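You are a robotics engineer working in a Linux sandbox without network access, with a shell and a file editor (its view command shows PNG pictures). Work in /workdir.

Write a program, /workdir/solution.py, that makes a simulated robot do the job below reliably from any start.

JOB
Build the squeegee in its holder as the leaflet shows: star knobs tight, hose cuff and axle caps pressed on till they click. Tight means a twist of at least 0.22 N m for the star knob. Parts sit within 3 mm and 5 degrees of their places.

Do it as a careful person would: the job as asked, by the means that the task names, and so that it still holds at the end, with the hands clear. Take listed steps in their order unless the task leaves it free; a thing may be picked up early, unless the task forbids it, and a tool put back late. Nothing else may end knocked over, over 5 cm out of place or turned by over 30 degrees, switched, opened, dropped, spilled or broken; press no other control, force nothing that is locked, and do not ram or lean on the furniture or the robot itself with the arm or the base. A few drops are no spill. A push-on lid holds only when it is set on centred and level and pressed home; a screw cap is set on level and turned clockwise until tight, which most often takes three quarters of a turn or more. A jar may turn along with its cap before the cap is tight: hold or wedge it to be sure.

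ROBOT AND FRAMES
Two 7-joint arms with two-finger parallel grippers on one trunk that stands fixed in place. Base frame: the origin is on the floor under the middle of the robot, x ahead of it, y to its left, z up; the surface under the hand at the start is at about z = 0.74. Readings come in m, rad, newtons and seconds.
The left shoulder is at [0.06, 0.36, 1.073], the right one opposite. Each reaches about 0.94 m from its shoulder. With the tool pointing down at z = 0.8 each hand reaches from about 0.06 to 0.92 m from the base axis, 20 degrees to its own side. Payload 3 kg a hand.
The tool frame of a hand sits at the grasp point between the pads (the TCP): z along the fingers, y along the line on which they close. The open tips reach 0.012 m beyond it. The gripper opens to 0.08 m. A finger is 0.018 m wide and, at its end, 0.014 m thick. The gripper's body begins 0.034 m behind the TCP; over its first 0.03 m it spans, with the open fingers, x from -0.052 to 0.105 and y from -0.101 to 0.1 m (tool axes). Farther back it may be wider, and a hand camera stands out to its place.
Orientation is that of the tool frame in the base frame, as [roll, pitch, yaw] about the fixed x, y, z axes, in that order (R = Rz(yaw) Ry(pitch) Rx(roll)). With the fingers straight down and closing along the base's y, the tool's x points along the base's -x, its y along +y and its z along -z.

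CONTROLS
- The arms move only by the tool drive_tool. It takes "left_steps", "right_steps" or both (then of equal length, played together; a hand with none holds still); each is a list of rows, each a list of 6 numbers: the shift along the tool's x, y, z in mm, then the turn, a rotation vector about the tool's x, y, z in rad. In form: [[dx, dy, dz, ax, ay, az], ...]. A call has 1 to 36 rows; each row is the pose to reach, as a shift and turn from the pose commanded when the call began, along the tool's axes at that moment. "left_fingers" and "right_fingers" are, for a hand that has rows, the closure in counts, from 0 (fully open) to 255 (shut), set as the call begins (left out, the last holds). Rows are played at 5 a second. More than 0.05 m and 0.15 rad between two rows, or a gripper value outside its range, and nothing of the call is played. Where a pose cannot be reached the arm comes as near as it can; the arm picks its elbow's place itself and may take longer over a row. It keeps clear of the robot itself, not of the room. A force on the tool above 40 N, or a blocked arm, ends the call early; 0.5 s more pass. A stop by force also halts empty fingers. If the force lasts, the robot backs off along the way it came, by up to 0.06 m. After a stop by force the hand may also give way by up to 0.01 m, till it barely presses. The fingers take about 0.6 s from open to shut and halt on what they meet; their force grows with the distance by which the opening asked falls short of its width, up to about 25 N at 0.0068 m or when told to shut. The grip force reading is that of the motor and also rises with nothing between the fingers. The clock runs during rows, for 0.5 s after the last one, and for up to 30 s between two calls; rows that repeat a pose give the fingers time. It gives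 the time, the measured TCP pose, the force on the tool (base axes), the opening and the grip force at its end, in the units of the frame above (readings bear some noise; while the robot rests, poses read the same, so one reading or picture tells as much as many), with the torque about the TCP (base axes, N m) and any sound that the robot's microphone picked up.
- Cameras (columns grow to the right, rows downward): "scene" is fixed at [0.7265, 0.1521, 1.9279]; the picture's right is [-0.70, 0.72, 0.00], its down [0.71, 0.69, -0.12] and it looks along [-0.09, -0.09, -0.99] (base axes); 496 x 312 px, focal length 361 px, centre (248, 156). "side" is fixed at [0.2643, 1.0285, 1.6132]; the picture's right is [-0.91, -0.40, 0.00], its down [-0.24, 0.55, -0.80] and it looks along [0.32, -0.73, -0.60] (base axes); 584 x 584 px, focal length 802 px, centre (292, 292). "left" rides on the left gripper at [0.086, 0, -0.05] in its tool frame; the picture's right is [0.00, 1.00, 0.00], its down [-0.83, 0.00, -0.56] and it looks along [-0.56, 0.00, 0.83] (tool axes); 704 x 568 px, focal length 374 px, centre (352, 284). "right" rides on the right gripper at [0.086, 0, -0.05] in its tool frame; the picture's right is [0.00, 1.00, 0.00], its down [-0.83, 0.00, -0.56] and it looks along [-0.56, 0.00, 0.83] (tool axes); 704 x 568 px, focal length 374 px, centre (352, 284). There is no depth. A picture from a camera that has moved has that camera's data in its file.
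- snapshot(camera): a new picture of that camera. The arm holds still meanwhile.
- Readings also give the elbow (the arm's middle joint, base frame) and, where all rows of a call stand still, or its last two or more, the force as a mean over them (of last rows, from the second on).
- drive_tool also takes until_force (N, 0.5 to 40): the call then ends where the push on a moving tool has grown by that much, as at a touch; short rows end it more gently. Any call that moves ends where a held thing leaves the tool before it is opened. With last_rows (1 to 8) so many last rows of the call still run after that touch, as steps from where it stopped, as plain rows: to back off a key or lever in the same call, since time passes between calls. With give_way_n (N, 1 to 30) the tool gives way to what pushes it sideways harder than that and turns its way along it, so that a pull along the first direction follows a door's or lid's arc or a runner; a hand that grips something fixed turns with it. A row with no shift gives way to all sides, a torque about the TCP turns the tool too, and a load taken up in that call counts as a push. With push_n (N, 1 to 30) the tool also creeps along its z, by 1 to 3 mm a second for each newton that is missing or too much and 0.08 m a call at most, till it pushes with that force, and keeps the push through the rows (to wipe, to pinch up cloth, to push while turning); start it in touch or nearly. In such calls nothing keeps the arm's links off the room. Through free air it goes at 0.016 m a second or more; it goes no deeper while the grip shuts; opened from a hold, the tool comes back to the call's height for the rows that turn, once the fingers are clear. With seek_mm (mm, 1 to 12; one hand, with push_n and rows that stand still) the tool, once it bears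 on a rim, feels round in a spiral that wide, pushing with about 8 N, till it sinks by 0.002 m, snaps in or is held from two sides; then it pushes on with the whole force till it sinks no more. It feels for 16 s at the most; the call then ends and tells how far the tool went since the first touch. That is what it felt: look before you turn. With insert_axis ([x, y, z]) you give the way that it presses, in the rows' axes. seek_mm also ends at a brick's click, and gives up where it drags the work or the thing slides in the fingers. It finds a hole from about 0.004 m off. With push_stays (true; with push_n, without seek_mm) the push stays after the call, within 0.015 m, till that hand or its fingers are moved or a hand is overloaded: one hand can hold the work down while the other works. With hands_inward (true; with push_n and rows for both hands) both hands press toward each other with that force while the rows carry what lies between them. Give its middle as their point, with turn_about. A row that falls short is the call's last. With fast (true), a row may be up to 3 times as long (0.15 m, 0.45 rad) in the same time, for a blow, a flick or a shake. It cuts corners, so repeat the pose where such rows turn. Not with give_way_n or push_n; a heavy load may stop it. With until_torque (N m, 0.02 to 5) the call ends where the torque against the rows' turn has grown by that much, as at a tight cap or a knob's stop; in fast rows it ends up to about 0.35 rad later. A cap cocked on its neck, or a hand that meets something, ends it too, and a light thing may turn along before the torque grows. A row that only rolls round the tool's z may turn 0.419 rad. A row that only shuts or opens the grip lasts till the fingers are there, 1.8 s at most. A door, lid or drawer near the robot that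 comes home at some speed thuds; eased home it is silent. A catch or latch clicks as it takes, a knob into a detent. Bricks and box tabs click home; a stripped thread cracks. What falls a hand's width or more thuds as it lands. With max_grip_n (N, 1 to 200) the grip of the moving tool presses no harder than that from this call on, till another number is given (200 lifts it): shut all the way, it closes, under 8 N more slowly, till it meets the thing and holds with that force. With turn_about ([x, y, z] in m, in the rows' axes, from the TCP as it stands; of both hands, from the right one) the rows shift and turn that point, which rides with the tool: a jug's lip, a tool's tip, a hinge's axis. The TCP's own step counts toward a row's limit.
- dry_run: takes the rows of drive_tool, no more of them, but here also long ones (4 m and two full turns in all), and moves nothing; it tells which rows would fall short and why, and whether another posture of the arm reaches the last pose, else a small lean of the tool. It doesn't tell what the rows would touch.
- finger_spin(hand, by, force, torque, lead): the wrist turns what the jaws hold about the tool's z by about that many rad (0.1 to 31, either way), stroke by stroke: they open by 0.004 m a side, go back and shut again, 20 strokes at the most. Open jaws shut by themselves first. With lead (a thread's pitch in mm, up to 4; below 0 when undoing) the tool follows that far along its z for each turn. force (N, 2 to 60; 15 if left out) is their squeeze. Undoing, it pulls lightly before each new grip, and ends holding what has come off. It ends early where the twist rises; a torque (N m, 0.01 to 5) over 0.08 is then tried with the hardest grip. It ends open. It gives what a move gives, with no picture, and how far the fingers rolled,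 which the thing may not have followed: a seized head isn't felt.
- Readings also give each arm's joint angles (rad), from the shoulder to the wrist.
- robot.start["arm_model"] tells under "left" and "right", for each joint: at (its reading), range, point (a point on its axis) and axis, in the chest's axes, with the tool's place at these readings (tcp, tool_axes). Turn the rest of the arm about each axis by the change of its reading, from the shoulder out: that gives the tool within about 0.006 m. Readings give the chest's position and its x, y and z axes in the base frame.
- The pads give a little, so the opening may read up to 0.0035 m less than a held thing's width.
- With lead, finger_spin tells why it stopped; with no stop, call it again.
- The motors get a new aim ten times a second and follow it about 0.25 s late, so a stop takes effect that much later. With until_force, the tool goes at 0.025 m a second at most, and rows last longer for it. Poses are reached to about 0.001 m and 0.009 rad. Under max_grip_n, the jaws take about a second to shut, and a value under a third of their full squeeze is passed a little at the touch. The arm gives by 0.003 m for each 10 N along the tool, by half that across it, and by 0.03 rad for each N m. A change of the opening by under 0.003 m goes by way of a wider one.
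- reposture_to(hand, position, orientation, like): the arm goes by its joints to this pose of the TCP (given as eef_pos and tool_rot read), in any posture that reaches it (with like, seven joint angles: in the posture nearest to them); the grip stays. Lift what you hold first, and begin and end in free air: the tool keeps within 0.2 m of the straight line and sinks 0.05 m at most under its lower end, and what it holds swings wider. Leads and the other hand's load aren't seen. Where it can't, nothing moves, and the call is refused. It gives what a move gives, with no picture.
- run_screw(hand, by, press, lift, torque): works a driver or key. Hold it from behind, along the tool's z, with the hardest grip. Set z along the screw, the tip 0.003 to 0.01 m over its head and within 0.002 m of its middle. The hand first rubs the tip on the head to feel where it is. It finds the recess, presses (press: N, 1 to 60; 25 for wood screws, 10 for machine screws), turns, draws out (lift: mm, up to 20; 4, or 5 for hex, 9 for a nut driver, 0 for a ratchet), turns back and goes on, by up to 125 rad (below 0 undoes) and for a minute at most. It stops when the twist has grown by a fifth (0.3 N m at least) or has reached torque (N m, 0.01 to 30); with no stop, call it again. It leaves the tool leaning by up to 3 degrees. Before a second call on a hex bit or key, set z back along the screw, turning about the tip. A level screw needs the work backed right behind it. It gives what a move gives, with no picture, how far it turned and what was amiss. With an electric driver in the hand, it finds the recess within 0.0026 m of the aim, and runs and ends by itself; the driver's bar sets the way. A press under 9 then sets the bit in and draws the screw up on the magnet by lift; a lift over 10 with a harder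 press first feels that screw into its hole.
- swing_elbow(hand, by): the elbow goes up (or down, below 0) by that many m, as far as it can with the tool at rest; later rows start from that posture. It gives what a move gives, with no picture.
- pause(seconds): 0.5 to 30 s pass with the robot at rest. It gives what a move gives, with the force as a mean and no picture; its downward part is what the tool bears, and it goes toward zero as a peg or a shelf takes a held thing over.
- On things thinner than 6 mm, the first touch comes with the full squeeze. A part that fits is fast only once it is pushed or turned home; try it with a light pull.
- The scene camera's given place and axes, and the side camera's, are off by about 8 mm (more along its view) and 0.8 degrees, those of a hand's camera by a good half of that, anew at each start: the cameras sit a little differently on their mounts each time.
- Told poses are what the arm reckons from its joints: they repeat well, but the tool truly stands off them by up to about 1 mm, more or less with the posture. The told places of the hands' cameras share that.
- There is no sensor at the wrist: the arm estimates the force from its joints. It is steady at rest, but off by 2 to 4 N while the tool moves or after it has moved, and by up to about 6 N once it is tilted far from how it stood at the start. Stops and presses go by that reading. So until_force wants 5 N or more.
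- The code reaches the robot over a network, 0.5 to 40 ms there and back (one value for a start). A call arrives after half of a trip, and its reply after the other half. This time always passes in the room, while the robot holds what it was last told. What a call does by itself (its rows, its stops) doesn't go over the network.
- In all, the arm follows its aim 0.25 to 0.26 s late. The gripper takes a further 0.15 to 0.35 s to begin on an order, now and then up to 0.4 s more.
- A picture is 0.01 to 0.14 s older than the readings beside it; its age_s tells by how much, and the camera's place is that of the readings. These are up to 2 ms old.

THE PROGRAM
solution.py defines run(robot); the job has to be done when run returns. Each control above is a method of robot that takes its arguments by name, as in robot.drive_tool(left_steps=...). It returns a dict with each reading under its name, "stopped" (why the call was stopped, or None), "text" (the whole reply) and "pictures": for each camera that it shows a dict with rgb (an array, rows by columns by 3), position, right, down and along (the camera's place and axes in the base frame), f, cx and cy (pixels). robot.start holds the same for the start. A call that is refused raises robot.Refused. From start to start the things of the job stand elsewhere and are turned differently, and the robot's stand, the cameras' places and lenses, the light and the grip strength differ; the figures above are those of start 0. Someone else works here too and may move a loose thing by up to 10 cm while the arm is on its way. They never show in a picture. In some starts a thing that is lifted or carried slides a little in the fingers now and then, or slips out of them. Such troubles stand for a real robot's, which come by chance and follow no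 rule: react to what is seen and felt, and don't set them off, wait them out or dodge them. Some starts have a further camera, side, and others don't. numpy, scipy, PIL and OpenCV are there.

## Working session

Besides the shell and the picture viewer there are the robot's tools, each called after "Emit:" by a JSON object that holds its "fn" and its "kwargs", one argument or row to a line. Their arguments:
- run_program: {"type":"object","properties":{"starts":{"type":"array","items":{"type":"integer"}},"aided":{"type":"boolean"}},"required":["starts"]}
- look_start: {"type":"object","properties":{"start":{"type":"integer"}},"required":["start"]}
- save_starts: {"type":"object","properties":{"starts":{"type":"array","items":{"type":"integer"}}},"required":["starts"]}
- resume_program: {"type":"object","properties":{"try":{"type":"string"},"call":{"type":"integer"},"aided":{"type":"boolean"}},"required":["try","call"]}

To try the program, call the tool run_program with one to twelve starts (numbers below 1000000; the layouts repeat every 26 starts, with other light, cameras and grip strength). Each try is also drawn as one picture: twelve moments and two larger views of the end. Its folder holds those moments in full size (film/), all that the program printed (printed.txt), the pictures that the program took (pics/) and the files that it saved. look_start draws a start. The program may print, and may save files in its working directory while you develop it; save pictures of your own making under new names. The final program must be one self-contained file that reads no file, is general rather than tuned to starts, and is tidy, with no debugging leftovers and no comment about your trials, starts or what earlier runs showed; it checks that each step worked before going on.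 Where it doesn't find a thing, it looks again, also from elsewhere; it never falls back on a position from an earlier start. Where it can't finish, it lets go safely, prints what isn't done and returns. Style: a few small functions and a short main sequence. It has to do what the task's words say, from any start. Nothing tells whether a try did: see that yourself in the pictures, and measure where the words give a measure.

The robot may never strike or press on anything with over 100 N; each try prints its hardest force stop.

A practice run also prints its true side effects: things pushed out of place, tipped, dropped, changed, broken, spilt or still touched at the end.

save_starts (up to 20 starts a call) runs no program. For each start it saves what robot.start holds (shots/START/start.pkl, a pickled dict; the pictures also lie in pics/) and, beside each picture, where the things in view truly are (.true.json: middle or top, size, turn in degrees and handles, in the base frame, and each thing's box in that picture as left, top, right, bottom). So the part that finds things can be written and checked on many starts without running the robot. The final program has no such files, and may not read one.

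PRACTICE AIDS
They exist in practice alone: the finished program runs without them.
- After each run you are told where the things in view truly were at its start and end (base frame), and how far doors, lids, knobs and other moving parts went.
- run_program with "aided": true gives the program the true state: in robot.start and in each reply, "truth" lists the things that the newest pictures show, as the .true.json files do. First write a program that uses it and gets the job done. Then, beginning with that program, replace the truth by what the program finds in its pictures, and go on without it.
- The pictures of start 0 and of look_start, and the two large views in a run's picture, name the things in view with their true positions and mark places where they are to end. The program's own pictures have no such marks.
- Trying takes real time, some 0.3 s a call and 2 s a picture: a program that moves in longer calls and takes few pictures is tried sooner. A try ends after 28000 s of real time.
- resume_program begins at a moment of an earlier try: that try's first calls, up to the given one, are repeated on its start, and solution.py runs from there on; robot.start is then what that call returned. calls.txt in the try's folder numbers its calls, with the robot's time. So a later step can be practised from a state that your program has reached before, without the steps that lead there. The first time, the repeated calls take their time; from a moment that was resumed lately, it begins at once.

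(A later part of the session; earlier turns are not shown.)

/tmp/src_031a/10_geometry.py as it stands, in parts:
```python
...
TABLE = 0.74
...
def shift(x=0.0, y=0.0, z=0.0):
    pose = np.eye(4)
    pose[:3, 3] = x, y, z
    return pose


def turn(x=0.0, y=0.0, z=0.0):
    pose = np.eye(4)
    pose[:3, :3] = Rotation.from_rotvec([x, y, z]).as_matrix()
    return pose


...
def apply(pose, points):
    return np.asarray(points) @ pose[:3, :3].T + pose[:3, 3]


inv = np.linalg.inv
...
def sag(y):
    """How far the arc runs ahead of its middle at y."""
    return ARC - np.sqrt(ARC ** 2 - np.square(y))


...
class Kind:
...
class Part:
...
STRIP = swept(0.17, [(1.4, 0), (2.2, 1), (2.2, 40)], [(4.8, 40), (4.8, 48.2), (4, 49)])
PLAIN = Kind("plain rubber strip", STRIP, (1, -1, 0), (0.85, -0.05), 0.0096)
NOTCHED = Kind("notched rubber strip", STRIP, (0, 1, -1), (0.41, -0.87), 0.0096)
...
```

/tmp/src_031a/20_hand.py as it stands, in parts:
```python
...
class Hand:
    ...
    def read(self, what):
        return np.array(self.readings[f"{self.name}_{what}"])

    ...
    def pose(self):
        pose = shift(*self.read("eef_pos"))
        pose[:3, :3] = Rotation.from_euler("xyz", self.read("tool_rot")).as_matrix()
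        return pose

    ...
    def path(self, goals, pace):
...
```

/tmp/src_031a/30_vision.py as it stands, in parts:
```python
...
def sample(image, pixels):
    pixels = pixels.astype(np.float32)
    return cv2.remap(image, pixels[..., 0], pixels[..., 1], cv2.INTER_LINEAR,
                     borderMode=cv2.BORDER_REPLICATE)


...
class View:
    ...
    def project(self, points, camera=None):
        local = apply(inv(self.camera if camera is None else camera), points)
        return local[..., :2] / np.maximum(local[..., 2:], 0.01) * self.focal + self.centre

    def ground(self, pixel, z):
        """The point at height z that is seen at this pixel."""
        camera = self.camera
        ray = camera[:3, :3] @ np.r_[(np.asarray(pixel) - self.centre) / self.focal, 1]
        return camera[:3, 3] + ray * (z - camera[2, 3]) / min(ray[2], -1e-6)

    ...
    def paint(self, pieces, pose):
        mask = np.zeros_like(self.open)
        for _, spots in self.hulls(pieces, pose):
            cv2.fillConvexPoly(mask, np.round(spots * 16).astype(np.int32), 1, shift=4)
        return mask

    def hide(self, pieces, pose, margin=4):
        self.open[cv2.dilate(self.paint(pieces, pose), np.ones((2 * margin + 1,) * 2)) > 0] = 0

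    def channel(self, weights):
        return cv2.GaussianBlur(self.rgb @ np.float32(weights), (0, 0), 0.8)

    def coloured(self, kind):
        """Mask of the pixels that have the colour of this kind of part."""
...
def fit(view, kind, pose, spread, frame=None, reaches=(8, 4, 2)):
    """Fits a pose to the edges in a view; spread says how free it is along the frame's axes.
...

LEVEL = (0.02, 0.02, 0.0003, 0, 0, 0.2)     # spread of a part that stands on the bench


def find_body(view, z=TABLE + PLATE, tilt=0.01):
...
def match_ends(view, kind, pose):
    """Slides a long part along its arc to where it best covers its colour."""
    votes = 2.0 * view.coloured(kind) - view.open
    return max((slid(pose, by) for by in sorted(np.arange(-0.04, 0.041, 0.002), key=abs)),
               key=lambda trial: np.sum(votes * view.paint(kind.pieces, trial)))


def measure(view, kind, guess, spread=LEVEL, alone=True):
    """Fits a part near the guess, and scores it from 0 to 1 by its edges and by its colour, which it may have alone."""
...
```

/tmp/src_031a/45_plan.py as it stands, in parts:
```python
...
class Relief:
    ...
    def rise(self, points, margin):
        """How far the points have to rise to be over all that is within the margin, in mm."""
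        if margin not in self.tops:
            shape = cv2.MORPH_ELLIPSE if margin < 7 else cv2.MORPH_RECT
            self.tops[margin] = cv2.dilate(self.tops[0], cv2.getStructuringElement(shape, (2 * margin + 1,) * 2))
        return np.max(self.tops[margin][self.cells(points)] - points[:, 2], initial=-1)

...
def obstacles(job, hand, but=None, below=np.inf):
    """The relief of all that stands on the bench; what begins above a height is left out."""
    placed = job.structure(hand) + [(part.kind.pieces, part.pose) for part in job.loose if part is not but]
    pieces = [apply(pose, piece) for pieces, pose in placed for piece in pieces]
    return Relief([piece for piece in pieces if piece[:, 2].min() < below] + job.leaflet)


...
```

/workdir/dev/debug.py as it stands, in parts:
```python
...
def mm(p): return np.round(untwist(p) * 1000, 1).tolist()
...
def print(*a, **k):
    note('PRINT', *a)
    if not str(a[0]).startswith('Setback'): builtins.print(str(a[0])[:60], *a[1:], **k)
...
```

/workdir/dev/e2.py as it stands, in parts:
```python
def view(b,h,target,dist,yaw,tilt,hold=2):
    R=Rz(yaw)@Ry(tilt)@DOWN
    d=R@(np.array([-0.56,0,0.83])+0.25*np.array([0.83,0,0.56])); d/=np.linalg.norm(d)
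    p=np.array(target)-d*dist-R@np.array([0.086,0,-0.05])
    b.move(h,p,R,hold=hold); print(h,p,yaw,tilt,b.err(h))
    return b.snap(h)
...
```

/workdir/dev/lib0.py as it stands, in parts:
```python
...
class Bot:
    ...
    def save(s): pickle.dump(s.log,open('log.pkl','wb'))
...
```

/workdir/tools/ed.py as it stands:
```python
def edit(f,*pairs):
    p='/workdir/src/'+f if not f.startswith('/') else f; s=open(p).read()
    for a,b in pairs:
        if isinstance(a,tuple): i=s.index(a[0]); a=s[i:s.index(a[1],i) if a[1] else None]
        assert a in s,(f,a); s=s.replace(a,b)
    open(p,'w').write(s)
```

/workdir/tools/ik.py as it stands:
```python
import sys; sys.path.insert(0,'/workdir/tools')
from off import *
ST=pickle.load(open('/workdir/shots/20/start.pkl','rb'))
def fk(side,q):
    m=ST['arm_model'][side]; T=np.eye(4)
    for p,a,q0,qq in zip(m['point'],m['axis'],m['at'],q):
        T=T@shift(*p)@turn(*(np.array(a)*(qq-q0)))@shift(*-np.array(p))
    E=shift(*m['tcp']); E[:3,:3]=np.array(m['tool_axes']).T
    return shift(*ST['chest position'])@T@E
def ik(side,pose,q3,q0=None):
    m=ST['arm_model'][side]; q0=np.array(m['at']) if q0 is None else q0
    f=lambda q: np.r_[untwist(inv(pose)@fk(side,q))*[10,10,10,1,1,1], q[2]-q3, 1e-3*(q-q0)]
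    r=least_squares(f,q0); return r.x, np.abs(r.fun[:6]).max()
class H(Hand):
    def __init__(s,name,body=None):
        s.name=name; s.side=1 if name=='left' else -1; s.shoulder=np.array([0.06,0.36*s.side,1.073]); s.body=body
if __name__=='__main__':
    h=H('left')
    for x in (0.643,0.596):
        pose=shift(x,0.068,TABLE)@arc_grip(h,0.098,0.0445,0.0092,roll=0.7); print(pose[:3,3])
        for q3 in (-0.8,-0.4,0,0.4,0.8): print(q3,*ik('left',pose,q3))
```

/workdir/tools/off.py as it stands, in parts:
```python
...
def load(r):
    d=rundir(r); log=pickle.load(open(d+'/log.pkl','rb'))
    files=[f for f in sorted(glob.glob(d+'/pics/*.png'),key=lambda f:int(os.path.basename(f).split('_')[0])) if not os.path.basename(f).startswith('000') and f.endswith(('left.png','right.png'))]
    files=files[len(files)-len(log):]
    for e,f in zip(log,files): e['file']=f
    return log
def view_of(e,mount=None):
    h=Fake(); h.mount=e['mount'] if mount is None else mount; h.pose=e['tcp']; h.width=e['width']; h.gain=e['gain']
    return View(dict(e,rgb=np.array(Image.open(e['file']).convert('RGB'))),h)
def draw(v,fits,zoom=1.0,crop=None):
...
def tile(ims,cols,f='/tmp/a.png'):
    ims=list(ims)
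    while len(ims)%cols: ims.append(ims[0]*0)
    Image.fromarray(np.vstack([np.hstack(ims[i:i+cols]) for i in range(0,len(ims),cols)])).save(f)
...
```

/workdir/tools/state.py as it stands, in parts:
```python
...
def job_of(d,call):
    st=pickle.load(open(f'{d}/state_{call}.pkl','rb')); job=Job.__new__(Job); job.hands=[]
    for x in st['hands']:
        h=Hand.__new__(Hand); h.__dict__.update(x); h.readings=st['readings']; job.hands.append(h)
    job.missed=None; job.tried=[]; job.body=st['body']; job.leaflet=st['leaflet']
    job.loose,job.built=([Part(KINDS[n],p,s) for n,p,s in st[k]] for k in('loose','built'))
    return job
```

```bash
cd /workdir; sed -n 49,64p runs/030_start114/trace.txt | cut -c1-330; echo; sed -n 33,42p runs/030_start109/trace.txt | cut -c1-330; grep -h 'held thing left' runs/0[12]*/trace.txt runs/030*/trace.txt | grep -v PRINT | cut -c1-160 | head -40; python3 tools/off.py runs/030_start114 3 0.7 18:24
```

```text
[127 c52 v17 213] STEP 0 plain rubber strip
[127 c52 v17 213] MARK before 0 plain rubber strip 52
[129 c53 v17 214] l travel>go 7 w>0.0800  p [0.6165, 0.05, 0.9997] miss [0.3, 0.2, 0.1, -3.3, -1.0, 0.6] F [-2.5, 0.1, 2.5] T [0.14, -0.34, -0.06] w 0.0798 0.0 
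[142 c55 v18 245] l travel>go 17 w>0.0800  p [0.596, 0.1477, 0.8581] miss [0.1, 0.5, -0.5, 3.4, -2.7, -0.4] F [-2.5, -0.1, 1.5] T [0.09, -0.25, -0.18] w 0.0798 0.0 
[144 c57 v19 250] l pick_arc>go 5 w>0.0220  p [0.5987, 0.1463, 0.8166] miss [1.2, 0.1, -0.1, -2.4, -0.9, -0.5] F [-0.9, 2.9, 3.6] T [-0.28, -0.01, -0.12] w 0.0323 0.0 
[146 c58 v19 251] l pick_arc>feel 8  {'until_force': 6} p [0.597, 0.1461, 0.7919] miss [-0.5, -0.1, 0.2, -2.4, -0.9, -0.5] F [-1.2, 1.0, 1.5] T [-0.18, -0.18, -0.18] w 0.0216 0.1 
[148 c59 v19 254] l take>grip 1 w>0.0000 {'max_grip_n': 33} p [0.5968, 0.1461, 0.7919] miss [-0.7, -0.1, 0.2, 0.1, 0.4, -2.5] F [-0.3, 2.4, 2.3] T [-0.16, -0.14, -0.2] w 0.009 29.0 
[150 c60 v19 256] l travel>go 15   p [0.7252, 0.148, 0.8691] miss [-65.4, -1.0, 0.2, 8.6, -0.7, -52.4] F [-0.4, 1.5, 2.9] T [-0.23, -0.18, -0.09] w 0.0 31.4 stopped in row 11 (left hand): the held thing left the tool; the commanded pose is now the measured one
[150 c60 v19 256] PRINT Setback: the left hand was stopped: stopped in row 11 (left hand): the held thing left the tool; the commanded pose is now the measured one.
[152 c61 v19 259] l let_go>grip 1 w>0.0080 {'max_grip_n': 33} p [0.7245, 0.1481, 0.8693] miss [-0.7, 0.1, 0.2, 0.4, 2.0, -0.0] F [-0.1, 0.0, 3.7] T [0.11, -0.2, -0.12] w 0.008 0.0 
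[153 c62 v19 260] l let_go>go 4   p [0.7243, 0.1484, 0.9199] miss [-0.9, 0.4, 0.8, -0.0, 0.0, 2.0] F [-2.4, 1.2, 1.4] T [-0.11, -0.28, -0.16] w 0.008 0.1 
[157 c63 v19 263] l travel>go 17 w>0.0800  p [0.6628, 0.1474, 0.9399] miss [0.2, -0.6, -0.5, 0.5, 1.0, 2.2] F [-2.1, -1.2, 2.3] T [0.03, -0.18, -0.25] w 0.08 0.0 
[163 c65 v20 285] l travel>go 7 w>0.0800  p [0.6164, 0.0489, 0.9992] miss [0.2, -0.9, -0.4, 0.5, 1.0, 2.2] F [-3.3, -1.5, 3.6] T [0.21, -0.18, -0.05] w 0.08 0.1 
[174 c67 v21 316] l travel>go 8 w>0.0800  p [0.671, 0.1694, 1.059] miss [0.4, -0.3, -0.6, 0.5, 1.0, 2.2] F [-3.3, -0.4, 3.9] T [0.1, -0.32, -0.21] w 0.08 0.1 
[184 c69 v22 341] l travel>go 10 w>0.0800  p [0.5914, -0.0509, 1.0587] miss [0.9, -0.7, -0.9, 0.5, 1.0, 2.2] F [-2.7, 0.5, 3.2] T [0.0, -0.23, -0.29] w 0.08 0.1 
[184 c70 v23 356] PRINT Setback: the plain rubber strip was not found.

[98 c39 v16 190] STEP 0 plain rubber strip
[98 c39 v16 190] MARK before 0 plain rubber strip 39
[100 c40 v16 191] l travel>go 7 w>0.0800  p [0.6169, 0.1513, 0.9998] miss [0.1, 0.1, -0.3, 1.5, -2.0, -3.4] F [-0.5, 1.6, 0.5] T [-0.11, 0.13, 0.02] w 0.0799 0.1 
[110 c42 v17 221] l travel>go 19 w>0.0800  p [0.5835, 0.244, 0.8581] miss [-0.2, 0.1, -0.5, -2.2, -1.3, -3.4] F [0.5, 0.4, -0.3] T [-0.03, 0.18, 0.15] w 0.0799 0.1 
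[112 c44 v18 225] l pick_arc>go 5 w>0.0220  p [0.585, 0.2442, 0.8166] miss [-0.5, 0.4, -0.6, -0.5, -3.6, 0.2] F [-0.9, 0.2, 0.6] T [0.02, 0.06, 0.2] w 0.0216 0.1 
[114 c45 v18 226] l pick_arc>feel 8  {'until_force': 6} p [0.5858, 0.2436, 0.7924] miss [0.3, -0.2, 0.2, -0.5, -3.6, 0.2] F [0.6, 0.6, 0.1] T [0.09, 0.16, 0.29] w 0.0216 0.1 
[115 c46 v18 228] l take>grip 1 w>0.0000 {'max_grip_n': 33} p [0.5857, 0.2437, 0.7924] miss [0.2, -0.1, 0.2, -0.5, -3.6, 0.2] F [0.3, 0.5, 0.4] T [0.04, 0.18, 0.19] w 0.0089 20.8 
[118 c47 v18 231] l travel>go 16   p [0.6961, 0.2458, 0.8693] miss [-95.8, -4.8, -0.1, 15.9, 0.4, 10.0] F [1.8, 1.0, 0.4] T [-0.11, 0.32, 0.14] w 0.0 16.0 heard: thud, thud | stopped in row 11 (left hand): the held thing left the tool; the commanded pose is now the measured one
[118 c47 v18 231] PRINT Setback: the left hand was stopped: stopped in row 11 (left hand): the held thing left the tool; the commanded pose is now the measured one.
[119 c48 v18 233] l let_go>grip 1 w>0.0080 {'max_grip_n': 33} p [0.6953, 0.2476, 0.8689] miss [-0.8, 1.8, -0.4, -0.0, -0.0, 2.0] F [-0.7, 1.5, 0.2] T [-0.03, 0.04, 0.09] w 0.0081 0.0 heard: thud
[117 c56 v18] l fit_strip>feel 13  {'until_force': 6} p [0.8784, 0.0994, 0.827] miss [-0.6, 0.1, 8.1, -26.8, 5.2, -4.8] F [0.7, 1.5, 2.0] T [-0.07, 0.24, -0.34]
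[165 c77 v23 300] l travel>go 14   p [0.7054, 0.0501, 0.8955] miss [-146.0, -1.7, 29.8, -10.3, 169.3, 72.0] F [1.3, 0.8, 1.0] T [-0.03, -0.14, 0.11] w 0.0 28.2 
[201 c95 v28 359] l travel>go 16   p [0.7717, 0.0238, 0.9006] miss [-79.8, -28.9, 34.9, -1.2, 80.0, 92.0] F [0.5, -0.8, 0.9] T [0.02, -0.14, 0.13] w 0.0 28.5 he
[222 c105 v30 397] l travel>go 17   p [0.6622, -0.0116, 0.902] miss [-189.2, -63.9, 36.3, -16.0, 168.4, 244.2] F [2.2, 1.3, -2.3] T [-0.21, -0.03, 0.0] w 0.0017
[328 c159 v42 587] l travel>go 20   p [0.8006, 0.131, 0.9299] miss [-69.3, -55.0, 65.0, -1.8, 10.8, -103.3] F [0.1, 0.1, 0.5] T [0.04, -0.13, 0.1] w 0.0 28.9 he
[500 c244 v64 859] l travel>go 15   p [0.788, 0.0867, 0.9283] miss [-69.1, -24.4, 63.4, 0.9, 13.4, -59.1] F [1.8, 2.2, 0.0] T [-0.22, 0.12, 0.04] w 0.0 27.7 hea
[159 c74 v22 295] l travel>go 14   p [0.7772, 0.0475, 0.9074] miss [-28.4, -2.1, 42.9, 0.1, -5.1, 17.8] F [0.1, -1.2, 0.5] T [0.13, -0.35, 0.08] w 0.0021 0.1 he
[159 c75 v22 240] l travel>go 14   p [0.6701, -0.0007, 0.8997] miss [-133.3, -1.1, 32.6, 4.6, 18.2, 48.5] F [0.9, 1.5, -1.7] T [-0.27, 0.16, 0.04] w 0.0 32.5 st
[186 c80 v24 323] r travel>go 15   p [0.6623, -0.0531, 0.9002] miss [-142.2, -2.0, 34.9, 9.0, -0.1, -21.4] F [2.1, 0.5, -1.8] T [0.07, 0.15, 0.07] w 0.0 28.0 st
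[188 c81 v25 312] l travel>go 15   p [0.6689, 0.0471, 0.9061] miss [-135.7, -3.9, 40.7, 0.1, -9.9, 26.3] F [0.2, 0.1, -0.8] T [-0.08, 0.03, -0.03] w 0.0104 0.0 
[522 c269 v57 819] r travel>go 15   p [0.887, -0.1351, 0.9011] miss [100.8, -173.2, 7.3, -3.5, -3.6, -235.4] F [-1.6, 1.8, -0.5] T [-0.17, -0.28, -0.1] w 0.0 16
[669 c337 v68 1064] l travel>go 17   p [0.8213, 0.3783, 0.8993] miss [-3.7, 144.1, 29.9, -11.1, 7.2, -919.4] F [0.2, -0.6, -2.5] T [0.11, 0.23, 0.06] w 0.0 30.6
[787 c425 v81 1321] r travel>go 15   p [0.8121, -0.1468, 0.8978] miss [-54.0, 68.9, 26.3, 3.1, 1.5, 17.0] F [-0.4, -1.0, 0.8] T [-0.07, 0.09, -0.02] w 0.0 20.2 
[932 c444 v104 1326] l travel>go 20   p [0.7102, 0.348, 0.7619] miss [-93.9, 397.2, -105.0, -7.3, 4.2, 1270.6] F [-0.8, 1.8, -0.8] T [-0.24, -0.1, -0.13] w 0.03
[912 c440 v101 1502] l travel>go 8   p [0.8367, 0.2843, 0.8782] miss [0.2, 0.9, 6.5, 1.2, 6.0, -3.7] F [0.0, 1.7, 1.5] T [0.22, -0.03, 0.1] w 0.0 16.1 stopped i
[670 c345 v71 1124] l travel>go 20   p [0.6887, 0.0466, 0.9005] miss [-135.5, -186.4, 30.9, -10.1, 17.8, -1166.2] F [-0.8, -0.7, 0.0] T [0.16, -0.29, 0.16] w 0.
[1041 c472 v119 1518] l put_back>feel 4  {'until_force': 30} p [0.8043, 0.0514, 0.868] miss [-0.2, 0.0, -5.2, 0.0, 0.0, 0.0] F [1.3, 0.3, 0.2] T [-0.19, -0.07, 
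[352 c164 v37 456] r carry>go 25   p [0.7985, -0.1095, 0.8864] miss [11.6, -199.9, -16.6, -5.2, 8.7, -247.3] F [0.1, 0.3, 0.5] T [-0.2, -0.08, -0.03] w 0.0 32.5
[1386 c667 v117 1838] r carry>go 19   p [0.6564, -0.2162, 0.79] miss [-183.6, -62.8, -79.0, 5.1, 12.2, 504.5] F [-0.8, 2.3, 0.0] T [-0.19, -0.1, -0.09] w 0.0 24
[146 c59 v18 229] l travel>go 16   p [0.6807, 0.1395, 0.9056] miss [-154.7, -10.7, 36.8, 30.4, 3.6, 43.4] F [1.7, -0.5, -0.2] T [-0.23, 0.25, 0.12] w 0.0 16.6 s
[1044 c532 v98 1296] l carry>go 17   p [0.8744, 0.2625, 0.8496] miss [-15.9, 57.1, -20.7, -1.4, 11.8, 154.6] F [-0.6, 0.3, -0.4] T [0.18, 0.13, -0.08] w 0.0 17.
[2206 c1000 v205 2519] l carry>go 22   p [0.6838, 0.3142, 0.7955] miss [-73.6, 15.8, -20.2, 191.5, -88.3, -2210.7] F [0.2, -1.9, 1.0] T [0.16, 0.19, 0.21] w 0.0
[109 c42 v15 177] r travel>go 15   p [0.6471, -0.1203, 0.906] miss [-144.2, 28.5, 36.8, -22.6, -2.1, 38.8] F [0.4, 0.5, -1.2] T [0.0, 0.28, -0.09] w 0.0 24.0 he
[1278 c622 v115 1677] r carry>go 14   p [0.8299, -0.3328, 0.8465] miss [8.4, -96.9, -23.0, 4.5, 12.8, 368.0] F [1.2, 1.4, -1.0] T [-0.01, 0.26, -0.23] w 0.0 23.
[254 c136 v34 402] r drop_test>go 10   p [0.6337, -0.1651, 0.7995] miss [0.0, 0.2, 6.4, 136.9, -328.7, 1.5] F [1.4, 1.2, -0.4] T [-0.21, 0.13, 0.17] w 0.0 14.8 
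[258 c115 v24 466] l move_body>go 16   p [0.805, 0.0024, 0.8418] miss [95.9, -37.9, 5.0, -2.1, -3.2, 77.3] F [-0.1, -0.3, 0.4] T [-0.01, 0.02, 0.0] w 0.0 30.5 s
[352 c161 v38 574] r carry>go 12   p [0.7521, -0.0484, 0.8673] miss [-53.8, 1.4, 1.8, 1.0, 2.0, -10.2] F [-0.8, -0.4, -0.5] T [0.03, -0.14, 0.1] w 0.0054 0.0 st
[111 c47 v17 200] l move_body>go 4   p [0.8036, 0.0482, 0.858] miss [0.9, -1.5, 10.0, -2.6, -5.9, -1.7] F [-1.6, 0.8, 1.0] T [-0.2, -0.09, 0.04] w 0.0 15.4 stop
[1270 c541 v54 3163] r carry>go 29   p [0.8026, -0.1757, 0.8605] miss [-2.0, -225.0, -15.2, -1.8, 0.3, -263.0] F [0.5, -0.6, 0.0] T [0.25, -0.07, 0.07] w 0.0 20
[248 c102 v29 393] l carry>go 14   p [0.754, 0.149, 0.8639] miss [-50.9, -1.7, -1.3, 2.0, -0.1, 41.6] F [0.4, -1.3, -0.2] T [0.04, 0.05, 0.17] w 0.0018 0.1 stop
[1562 c694 v104 3547] r carry>go 19   p [0.7199, -0.1323, 0.7926] miss [-101.8, -46.6, -78.0, 23.1, 34.3, 695.8] F [-0.8, 1.7, -0.2] T [-0.19, -0.3, 0.15] w 0.0
[1485 c651 v92 3512] l carry>go 26   p [0.8043, 0.151, 0.8723] miss [-39.2, -2.5, -2.9, 2.0, 1.5, 4.8] F [2.0, 0.0, 2.2] T [-0.06, -0.08, -0.09] w 0.0 28.7 stop
[1590 c714 v101 3641] l carry>go 19   p [0.7887, 0.1516, 0.9002] miss [-46.5, -4.1, -1.5, -0.5, -4.0, -4.4] F [1.5, 0.9, 1.6] T [-0.13, 0.0, -0.06] w 0.0 28.9 s
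[1461 c636 v98 3346] l carry>go 33   p [0.7112, 0.1706, 0.7986] miss [-101.8, 104.4, -76.4, 6.2, 9.2, 156.0] F [-0.1, -0.8, 0.9] T [0.02, -0.01, -0.03] w 0.0012
[1534 c694 v104 3467] l carry>go 31   p [0.7176, 0.0936, 0.7879] miss [-94.7, 128.8, -89.8, 10.4, 13.9, 175.5] F [-0.8, 1.5, -0.2] T [-0.25, -0.05, 0.0] w 0.0 2
[2911 c1248 v241 6041] r carry>go 21   p [0.6873, -0.2465, 0.788] miss [-132.8, -110.6, -81.3, 3.8, 16.7, 462.3] F [1.1, -0.8, 0.5] T [0.17, -0.05, -0.09] w 0.0
[2078 c945 v172 4851] r carry>go 19   p [0.7053, -0.0447, 0.7909] miss [1.5, -44.6, 24.1, 0.7, 10.6, -64.1] F [-2.0, 0.9, 0.6] T [-0.1, -0.13, 0.17] w 0.0 18.3 
[118 c47 v18 231] l travel>go 16   p [0.6961, 0.2458, 0.8693] miss [-95.8, -4.8, -0.1, 15.9, 0.4, 10.0] F [1.8, 1.0, 0.4] T [-0.11, 0.32, 0.14] w 0.0 16.0 heard
[264 c121 v33 432] l carry>go 24   p [0.7603, 0.0104, 0.8592] miss [-47.0, -0.0, -6.8, 6.2, -0.1, 2.5] F [2.8, -2.6, 0.1] T [0.22, 0.25, -0.18] w 0.0 23.2 stopp
[1452 c642 v96 4273] r carry>go 31   p [0.7069, -0.1445, 0.8149] miss [-80.5, -84.6, -85.8, 1.1, 10.5, -152.1] F [-1.5, 0.3, 0.5] T [-0.09, -0.12, -0.05] w 0.0 
```

View /tmp/a.png

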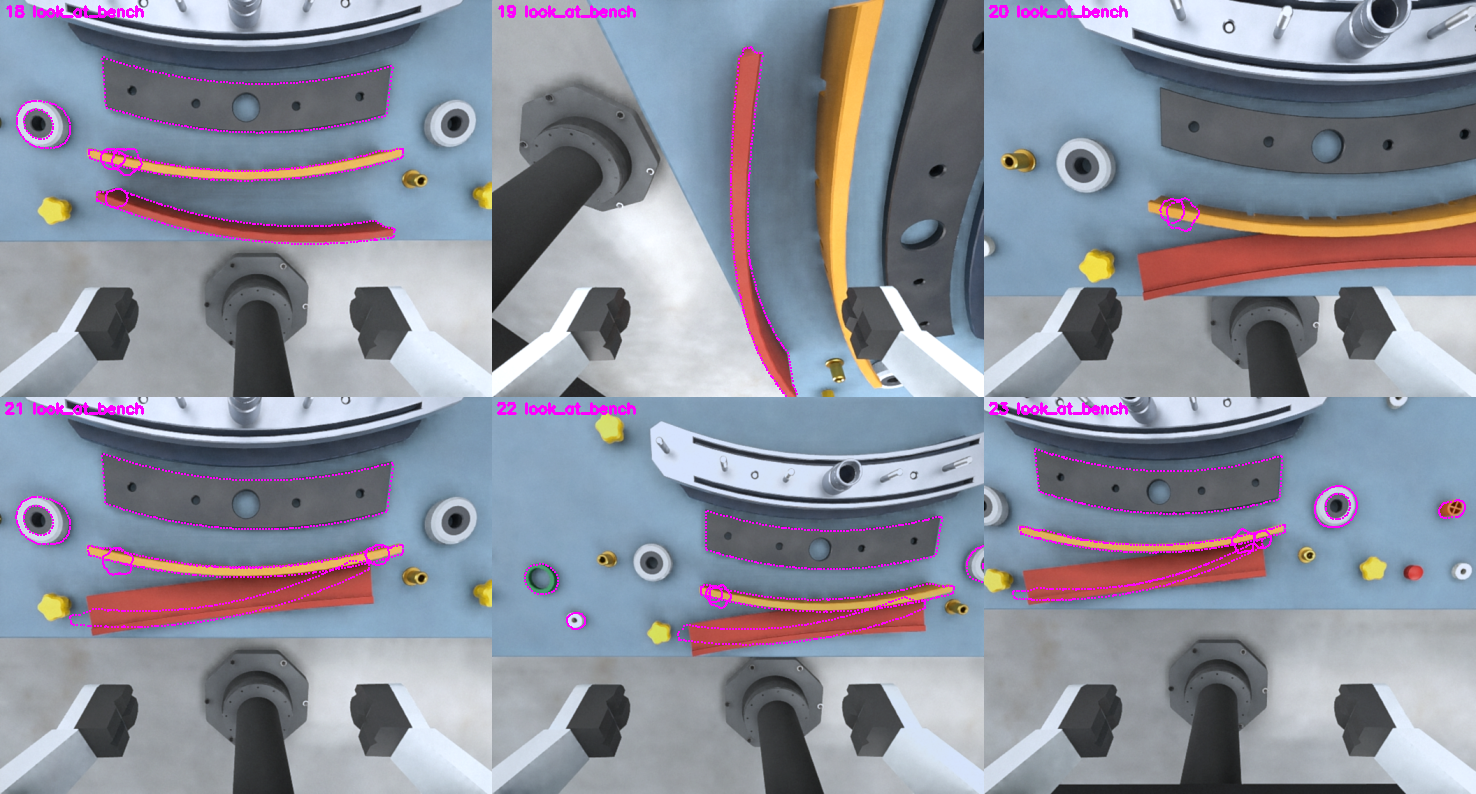

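```bash
cd /workdir; ls *.png dev/*.png 2>/dev/null | head -30; cat /tmp/surv.txt | cut -c1-200
```

```text
(no output)
```

```bash
cd /workdir; ls runs | head -8; ls runs/001*/pics | head -40; ls /tmp/*.png | head -40
```

```text
003_start0
004_start0
005_start0
006_start0
007_start0
007_start13
008_start0
009_start0
/tmp/006.png
/tmp/008.png
/tmp/010.png
/tmp/a.png
/tmp/b.png
/tmp/c.pngls: cannot access 'runs/001*/pics': No such file or directory
```

```bash
cd /workdir; python3 - <<'P'
import sys; sys.path.insert(0,'tools')
from off import *
ims=[]
for d in sorted(glob.glob('runs/00[3-6]*')):
    print(d,len(glob.glob(d+'/pics/*.png')))
P
ls runs/003_start0/pics | head -60; ls /tmp/src_030
```

```text
runs/003_start0 13
runs/004_start0 34
runs/005_start0 33
runs/006_start0 19
000_left.json
000_left.png
000_right.json
000_right.png
000_scene.json
000_scene.png
000_side.json
000_side.png
002_right.json
002_right.png
006_right.json
006_right.png
008_right.json
008_right.png
010_right.json
010_right.png
012_right.json
012_right.png
015_right.json
015_right.png
017_right.json
017_right.png
019_right.json
019_right.png
021_right.json
021_right.png
10_geometry.py
20_hand.py
30_vision.py
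40_survey.py
45_plan.py
48_check.py
50_arcs.py
60_round.py
70_body.py
80_run.py
```

View /tmp/006.png

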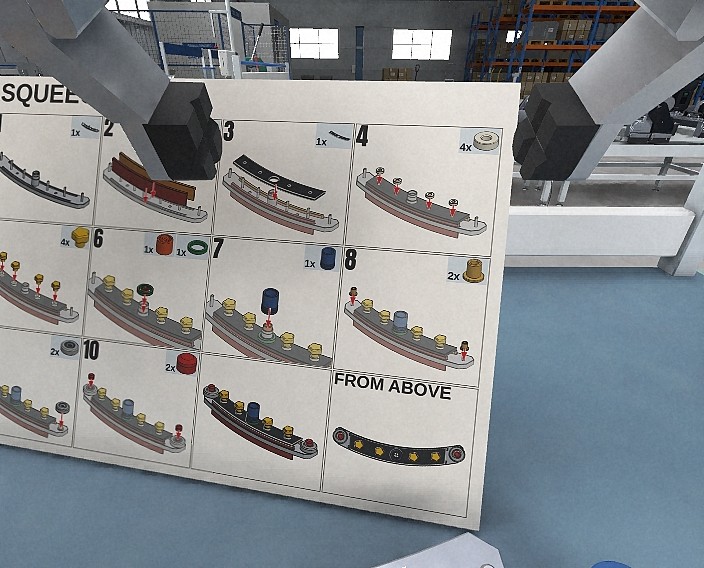

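```bash
cd /workdir; python3 - <<'P'
from PIL import Image
ims=[Image.open(f'/tmp/{n}.png').convert('RGB') for n in ('008','010')]
o=Image.new('RGB',(sum(i.width for i in ims),max(i.height for i in ims)))
x=0
for i in ims: o.paste(i,(x,0)); x+=i.width
o.save('/tmp/a.png')
P
```

```text
(no output)
```

View /tmp/a.png

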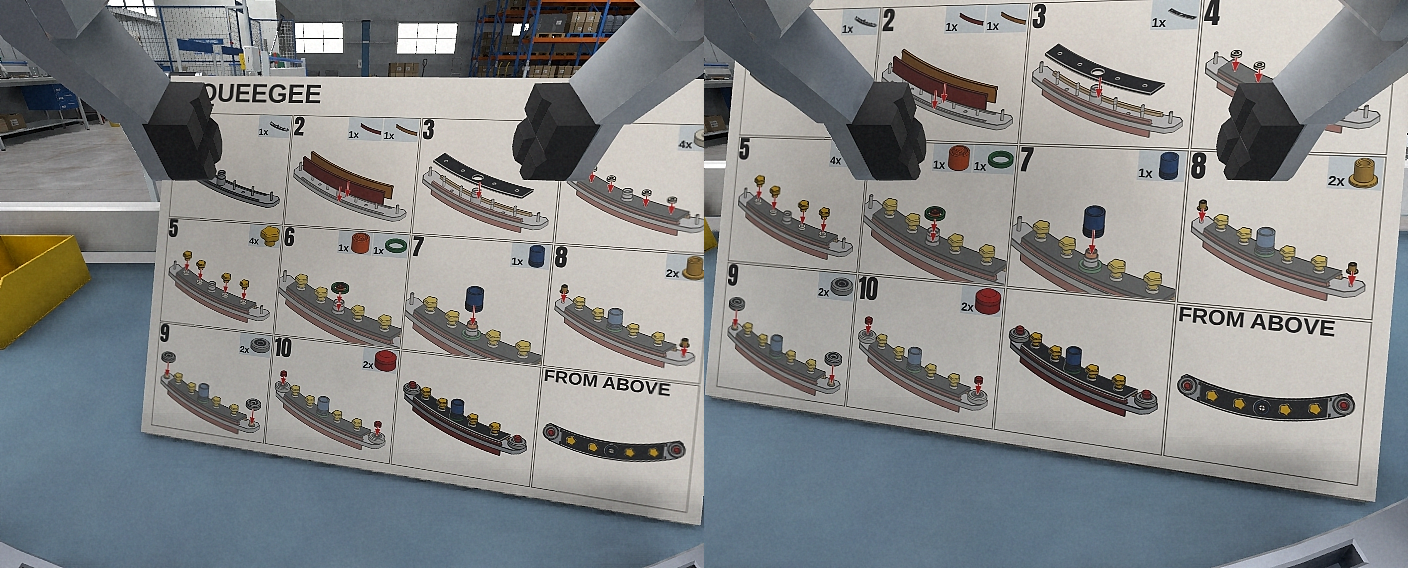

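```bash
cd /workdir; cat /tmp/surv.txt | cut -c1-200; python3 - <<'P'
import sys; sys.path.insert(0,'tools')
from off import *
log=load('runs/030_start114')
ims=[]
for i in (20,21):
    v=view_of(log[i]); im=np.clip(v.rgb,0,255).astype(np.uint8)[260:440,(190 if i==20 else 100):(704 if i==20 else 614)]
    ims.append(cv2.resize(im,None,fx=2.5,fy=2.5,interpolation=cv2.INTER_CUBIC))
tile(ims,1)
sc={}
for d in sorted(glob.glob('runs/030_*')+glob.glob('runs/028_*')):
    log=pickle.load(open(d+'/log.pkl','rb'))
    for e in log:
        if e['tag']=='look_at_bench':
            for n in ('plain rubber strip','notched rubber strip'):
                s=[f[3] for f in e['fits'] if f[0]==n]
                if s: sc.setdefault(n,[]).append(round(float(s[-1]),2))
for n in sc: print(n,sorted(sc[n]))
P
```

```text
plain rubber strip [0.0, 0.0, 0.0, 0.0, 0.0, 0.0, 0.0, 0.0, 0.0, 0.0, 0.0, 0.0, 0.0, 0.0, 0.01, 0.01, 0.01, 0.01, 0.01, 0.01, 0.01, 0.01, 0.01, 0.01, 0.01, 0.01, 0.01, 0.01, 0.01, 0.02, 0.02, 0.02, 0.02, 0.03, 0.04, 0.1, 0.11, 0.12, 0.13, 0.14, 0.14, 0.16, 0.42, 0.44, 0.57, 0.57, 0.58, 0.58, 0.59, 0.59, 0.59, 0.62, 0.62, 0.63, 0.63, 0.63, 0.64, 0.64, 0.64, 0.64, 0.64, 0.64, 0.64, 0.66, 0.66, 0.66, 0.66, 0.66, 0.66, 0.67, 0.67, 0.67, 0.67, 0.68, 0.68, 0.68, 0.68, 0.69, 0.69, 0.69, 0.69, 0.69, 0.69, 0.69, 0.69, 0.7, 0.7, 0.7, 0.7, 0.71, 0.71, 0.71, 0.71, 0.71, 0.71, 0.71, 0.71, 0.72, 0.73, 0.73, 0.73, 0.74, 0.74, 0.74, 0.74, 0.74, 0.74, 0.75, 0.75, 0.75, 0.75, 0.75, 0.77, 0.78]
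notched rubber strip [0.32, 0.32, 0.32, 0.33, 0.35, 0.36, 0.36, 0.37, 0.37, 0.38, 0.39, 0.39, 0.39, 0.4, 0.4, 0.4, 0.4, 0.41, 0.41, 0.42, 0.42, 0.42, 0.43, 0.43, 0.43, 0.44, 0.45, 0.45, 0.45, 0.46, 0.46, 0.46, 0.46, 0.46, 0.46, 0.46, 0.46, 0.47, 0.47, 0.47, 0.47, 0.47, 0.47, 0.48, 0.48, 0.48, 0.49, 0.49, 0.49, 0.49, 0.5, 0.5, 0.5, 0.5, 0.5, 0.5, 0.51, 0.51, 0.51, 0.51, 0.51, 0.51, 0.52, 0.52, 0.52, 0.52, 0.52, 0.52, 0.52, 0.53, 0.53, 0.54, 0.54, 0.54, 0.54, 0.55, 0.56, 0.56, 0.56, 0.57, 0.57, 0.57, 0.57, 0.57, 0.57, 0.57, 0.57, 0.58, 0.58, 0.58, 0.59, 0.59, 0.59, 0.6, 0.6, 0.6, 0.6, 0.6, 0.61, 0.61, 0.61, 0.61, 0.62, 0.62, 0.63, 0.63, 0.63, 0.63, 0.64, 0.64, 0.64, 0.64, 0.64, 0.65, 0.65, 0.66, 0.66, 0.67, 0.68, 0.68, 0.69, 0.69, 0.69, 0.69, 0.69, 0.7, 0.7, 0.7, 0.71, 0.72, 0.72, 0.73, 0.73, 0.73]
```

View /tmp/a.png

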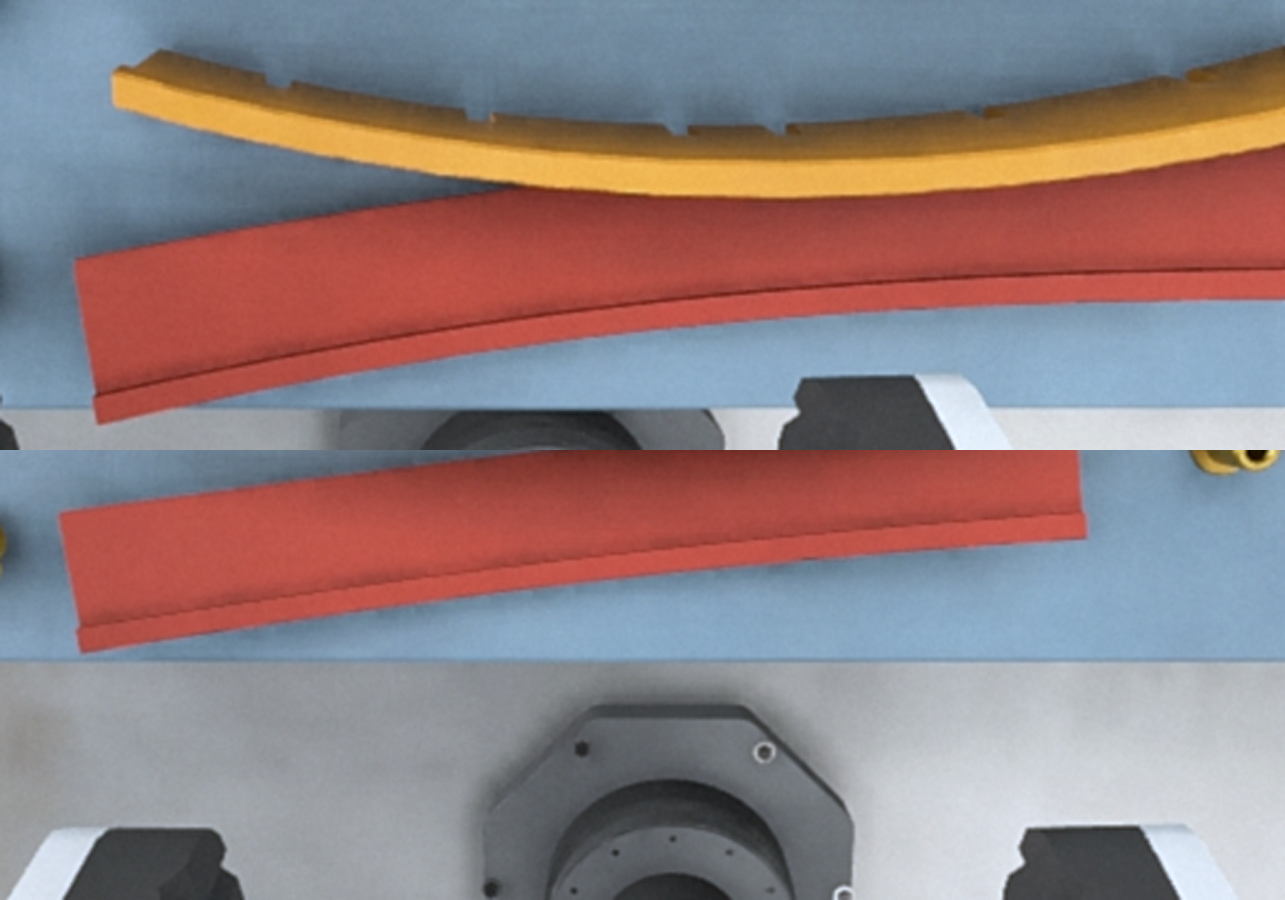

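```bash
cd /workdir; pgrep -fa surv.py | cut -c1-80; cat /tmp/surv.txt | cut -c1-200; python3 - <<'P'
import sys; sys.path.insert(0,'tools')
from off import *
for d in sorted(glob.glob('runs/030_*')+glob.glob('runs/028_*')):
    log=pickle.load(open(d+'/log.pkl','rb')); out=[]
    for i,e in enumerate(log):
        if e['tag']=='look_at_bench':
            s=[f[3] for f in e['fits'] if f[0]=='notched rubber strip']; pl=[f for f in e['fits'] if f[0]=='plain rubber strip']
            if s and not pl: out.append((i,'close' if len(e['fits'])<4 else 'far',round(float(s[-1]),2)))
    print(d[-12:],out)
P
```

```text
028_start100 [(21, 'far', 0.4), (22, 'close', 0.59)]
028_start102 [(21, 'far', 0.5), (22, 'close', 0.69)]
/028_start51 [(34, 'far', 0.52), (35, 'close', 0.68)]
/028_start80 [(21, 'far', 0.43), (22, 'close', 0.58)]
/028_start81 [(34, 'far', 0.39), (35, 'close', 0.54)]
/028_start82 [(21, 'far', 0.51), (22, 'close', 0.6)]
/028_start85 [(33, 'far', 0.52), (34, 'close', 0.63)]
/028_start90 [(21, 'far', 0.46), (22, 'close', 0.64)]
/028_start91 [(21, 'far', 0.46), (22, 'close', 0.57)]
/028_start94 [(32, 'far', 0.46), (33, 'close', 0.57)]
/028_start95 [(22, 'far', 0.49), (23, 'close', 0.64)]
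/028_start97 [(21, 'far', 0.66), (22, 'close', 0.66)]
030_start104 [(21, 'far', 0.6), (22, 'close', 0.61)]
030_start105 [(21, 'far', 0.53), (22, 'close', 0.59)]
030_start109 []
030_start110 [(21, 'far', 0.47), (22, 'close', 0.63)]
030_start112 [(33, 'far', 0.6), (34, 'close', 0.64)]
030_start113 [(32, 'far', 0.51), (33, 'close', 0.69)]
030_start114 []
030_start115 [(32, 'far', 0.48), (33, 'close', 0.64)]
030_start118 [(32, 'far', 0.47), (33, 'close', 0.6)]
030_start119 [(21, 'far', 0.49), (22, 'close', 0.57), (23, 'far', 0.52), (24, 'close', 0.65)]
030_start129 []
030_start133 [(45, 'far', 0.51), (46, 'close', 0.57)]
```

```bash
cd /workdir; python3 - <<'P'
import sys; sys.path.insert(0,'tools')
from ed import edit
s=open('src/30_vision.py').read()
s+='''

def has_shoulder(view, pose):
    """Whether a strip on its side shows the step under its head more plainly than one at its foot."""
    heights, face = np.arange(0.036, 0.0441, 0.0005), np.sign(pose[2, 0]) * 0.0035
    lines = [[[apply(pose, (sag(y) + face, y, z)) for z in edge] for y in np.linspace(-0.16, 0.16, 33)]
             for edge in (heights, PLAIN.height - heights)]
    light = sample(view.channel((1 / 3,) * 3), view.project(lines).reshape(66, -1, 2)).reshape(2, 33, -1)
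    head, foot = np.median((light[..., :-6] + light[..., 6:] - 2 * light[..., 3:-3]).max(axis=-1), axis=1)
    return head > foot


def measure_fallen(view, kind, guess):
    """Measures a strip that may lie in any way."""
    for reaches in ((24, 16, 8), (8, 4, 2)):
        with suppress(Setback):
            guess = match_ends(view, kind, fit(view, kind, guess, ANYHOW, guess @ STRIP_MIDDLE, reaches)[0])
    part = measure(view, kind, guess, ANYHOW)
    wrong_way = part.tilt > 2.3 or part.tilt > 0.8 and not has_shoulder(view, part.pose)
    return replace(part, score=part.score / 2) if wrong_way else part


def spot_fallen(view, kind, relief):
    """A strip that has fallen, from the largest patch of its colour."""
    colour = view.coloured(kind)
    patch = max(cv2.findContours(colour, cv2.RETR_EXTERNAL, cv2.CHAIN_APPROX_NONE)[0], key=len, default=[])
    if len(patch) < 200:
        return Part(kind, np.eye(4))
    corners, votes, guesses = cv2.boxPoints(cv2.minAreaRect(patch)), 2.0 * colour - view.open, []
    side = max((view.ground(corners[i], TABLE) - view.ground(corners[i - 1], TABLE) for i in (1, 2)), key=np.linalg.norm)
    for yaw, roll in product(np.arctan2(side[1], side[0]) + [np.pi / 2, -np.pi / 2], np.arange(-4, 5) * np.pi / 8):
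        z, lying = TABLE, turn(z=yaw) @ turn(y=roll) @ inv(STRIP_MIDDLE)
        for _ in range(3):
            guess = shift(*view.ground(corners.mean(axis=0), z)) @ lying
            z += relief.rise(apply(guess, np.vstack(STRIP)), 0)
        guesses.append(match_ends(view, kind, guess))
    guesses.sort(key=lambda guess: -np.sum(votes * view.paint(STRIP, guess)))
    return max((measure_fallen(view, kind, guess) for guess in guesses[:8]), key=lambda part: part.score)
'''
open('src/30_vision.py','w').write(s)
edit('30_vision.py',('''LEVEL = (0.02, 0.02, 0.0003, 0, 0, 0.2)     # spread of a part that stands on the bench
''','''LEVEL = (0.02, 0.02, 0.0003, 0, 0, 0.2)     # spread of a part that stands on the bench
ANYHOW = (0.01, 0.01, 0.01, 0.05, 0.15, 0.05)
'''))
edit('10_geometry.py',('''PLAIN = Kind(''','''STRIP_MIDDLE = shift(0.01, 0, 0.0245)
PLAIN = Kind('''))
P
cat > /tmp/f.py <<'P'
import sys,time; sys.path.insert(0,'/workdir/tools')
from state import *
d='/workdir/runs/030_start114'; log=load(d); job=job_of(d,52); hand=job.hands[0]
job.loose=[p for p in job.loose if p.kind is not PLAIN]
ims=[]
for i in (20,21,22,23,24,25):
    v=view_of(log[i]); t=time.time()
    for p in job.loose:
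        if p.kind is NOTCHED: v.hide(STRIP,p.pose,2)
    p=spot_fallen(v,PLAIN,obstacles(job,hand)); print(i,round(p.score,2),mm(p.pose),round(p.tilt,2),'low %.1f'%((p.corners[:,2].min()-TABLE)*1000),round(time.time()-t,1))
    ims.append(draw(v,[(PLAIN.name,p.pose)],0.7))
tile(ims,3)
P
python3 /tmp/f.py; cat /tmp/surv.txt | cut -c1-200
```

```text
20 0.84 [632.5, 73.9, 742.9, 68.3, -1498.8, 144.1] 1.5 low 0.2 3.8
21 0.79 [632.4, 72.3, 741.8, 81.9, -1495.2, 107.9] 1.5 low -0.3 3.8
22 0.85 [632.1, 73.1, 741.2, 73.3, -1501.4, 125.2] 1.5 low -1.1 3.1
23 0.54 [638.0, 74.5, 789.2, 1939.4, 93.5, -2325.4] 1.39 low 18.9 3.6
24 0.83 [632.3, 72.9, 742.3, 77.6, -1497.8, 115.0] 1.5 low 0.1 3.9
25 0.84 [631.8, 73.2, 740.7, 70.8, -1498.0, 129.8] 1.5 low -1.8 3.9
```

```bash
cd /workdir; cat >> /tmp/f.py <<'P'
import off
_m=off.measure_fallen
def mf(view,kind,guess):
    p=_m(view,kind,guess); print('   ',np.round(guess[:3,2],2),np.round(guess[2,0],2),'->',np.round(p.pose[:3,2],2),np.round(p.pose[2,0],2),round(p.score,2),has_shoulder(view,p.pose),'low %.1f'%((p.corners[:,2].min()-TABLE)*1000)); return p
off.measure_fallen=mf
for i in (20,23):
    v=view_of(log[i])
    for p in job.loose:
        if p.kind is NOTCHED: v.hide(STRIP,p.pose,2)
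    print(i); spot_fallen(v,PLAIN,obstacles(job,hand))
P
python3 /tmp/f.py | tail -18
```

```text
20
    [0.99 0.11 0.  ] 1.0 -> [ 0.99  0.12 -0.08] 1.0 0.44 False low -3.3
    [-0.99 -0.11  0.  ] 1.0 -> [-0.99 -0.13  0.07] 1.0 0.84 True low 0.2
    [0.92 0.1  0.38] 0.92 -> [ 0.99  0.15 -0.06] 1.0 0.36 False low 4.7
    [-0.38 -0.04  0.92] -0.38 -> [-0.6  -0.09  0.79] -0.61 0.34 False low -23.2
    [-0.92 -0.1   0.38] 0.92 -> [-0.99 -0.15  0.06] 1.0 0.76 True low 3.7
    [0.99 0.11 0.  ] -1.0 -> [ 0.56 -0.07 -0.82] -0.5 0.17 True low -36.7
    [-0.99 -0.11  0.  ] -1.0 -> [-0.59  0.07  0.8 ] -0.52 0.33 True low -53.3
    [-0.7  -0.08  0.71] -0.71 -> [-0.56 -0.03  0.83] -0.56 0.52 False low 1.6
23
    [0.92 0.11 0.38] -0.92 -> [0.97 0.12 0.23] -0.97 0.12 False low 1.4
    [-0.92 -0.11  0.38] -0.92 -> [-0.98 -0.12  0.18] -0.98 0.54 True low 18.9
    [-0.7  -0.09  0.71] -0.71 -> [-0.98 -0.12  0.18] -0.98 0.54 True low 2.1
    [-0.99 -0.12  0.  ] -1.0 -> [-0.98 -0.12  0.18] -0.98 0.53 True low 11.2
    [0.99 0.12 0.  ] -1.0 -> [ 0.97  0.12 -0.19] -0.98 0.28 False low 10.4
    [0.92 0.11 0.38] 0.92 -> [ 0.99  0.12 -0.07] 1.0 0.42 False low -3.8
    [0.7  0.09 0.71] -0.71 -> [0.94 0.15 0.31] -0.95 0.11 False low 17.7
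    [0.7  0.09 0.71] 0.71 -> [ 0.99  0.12 -0.07] 1.0 0.42 False low -4.3
```

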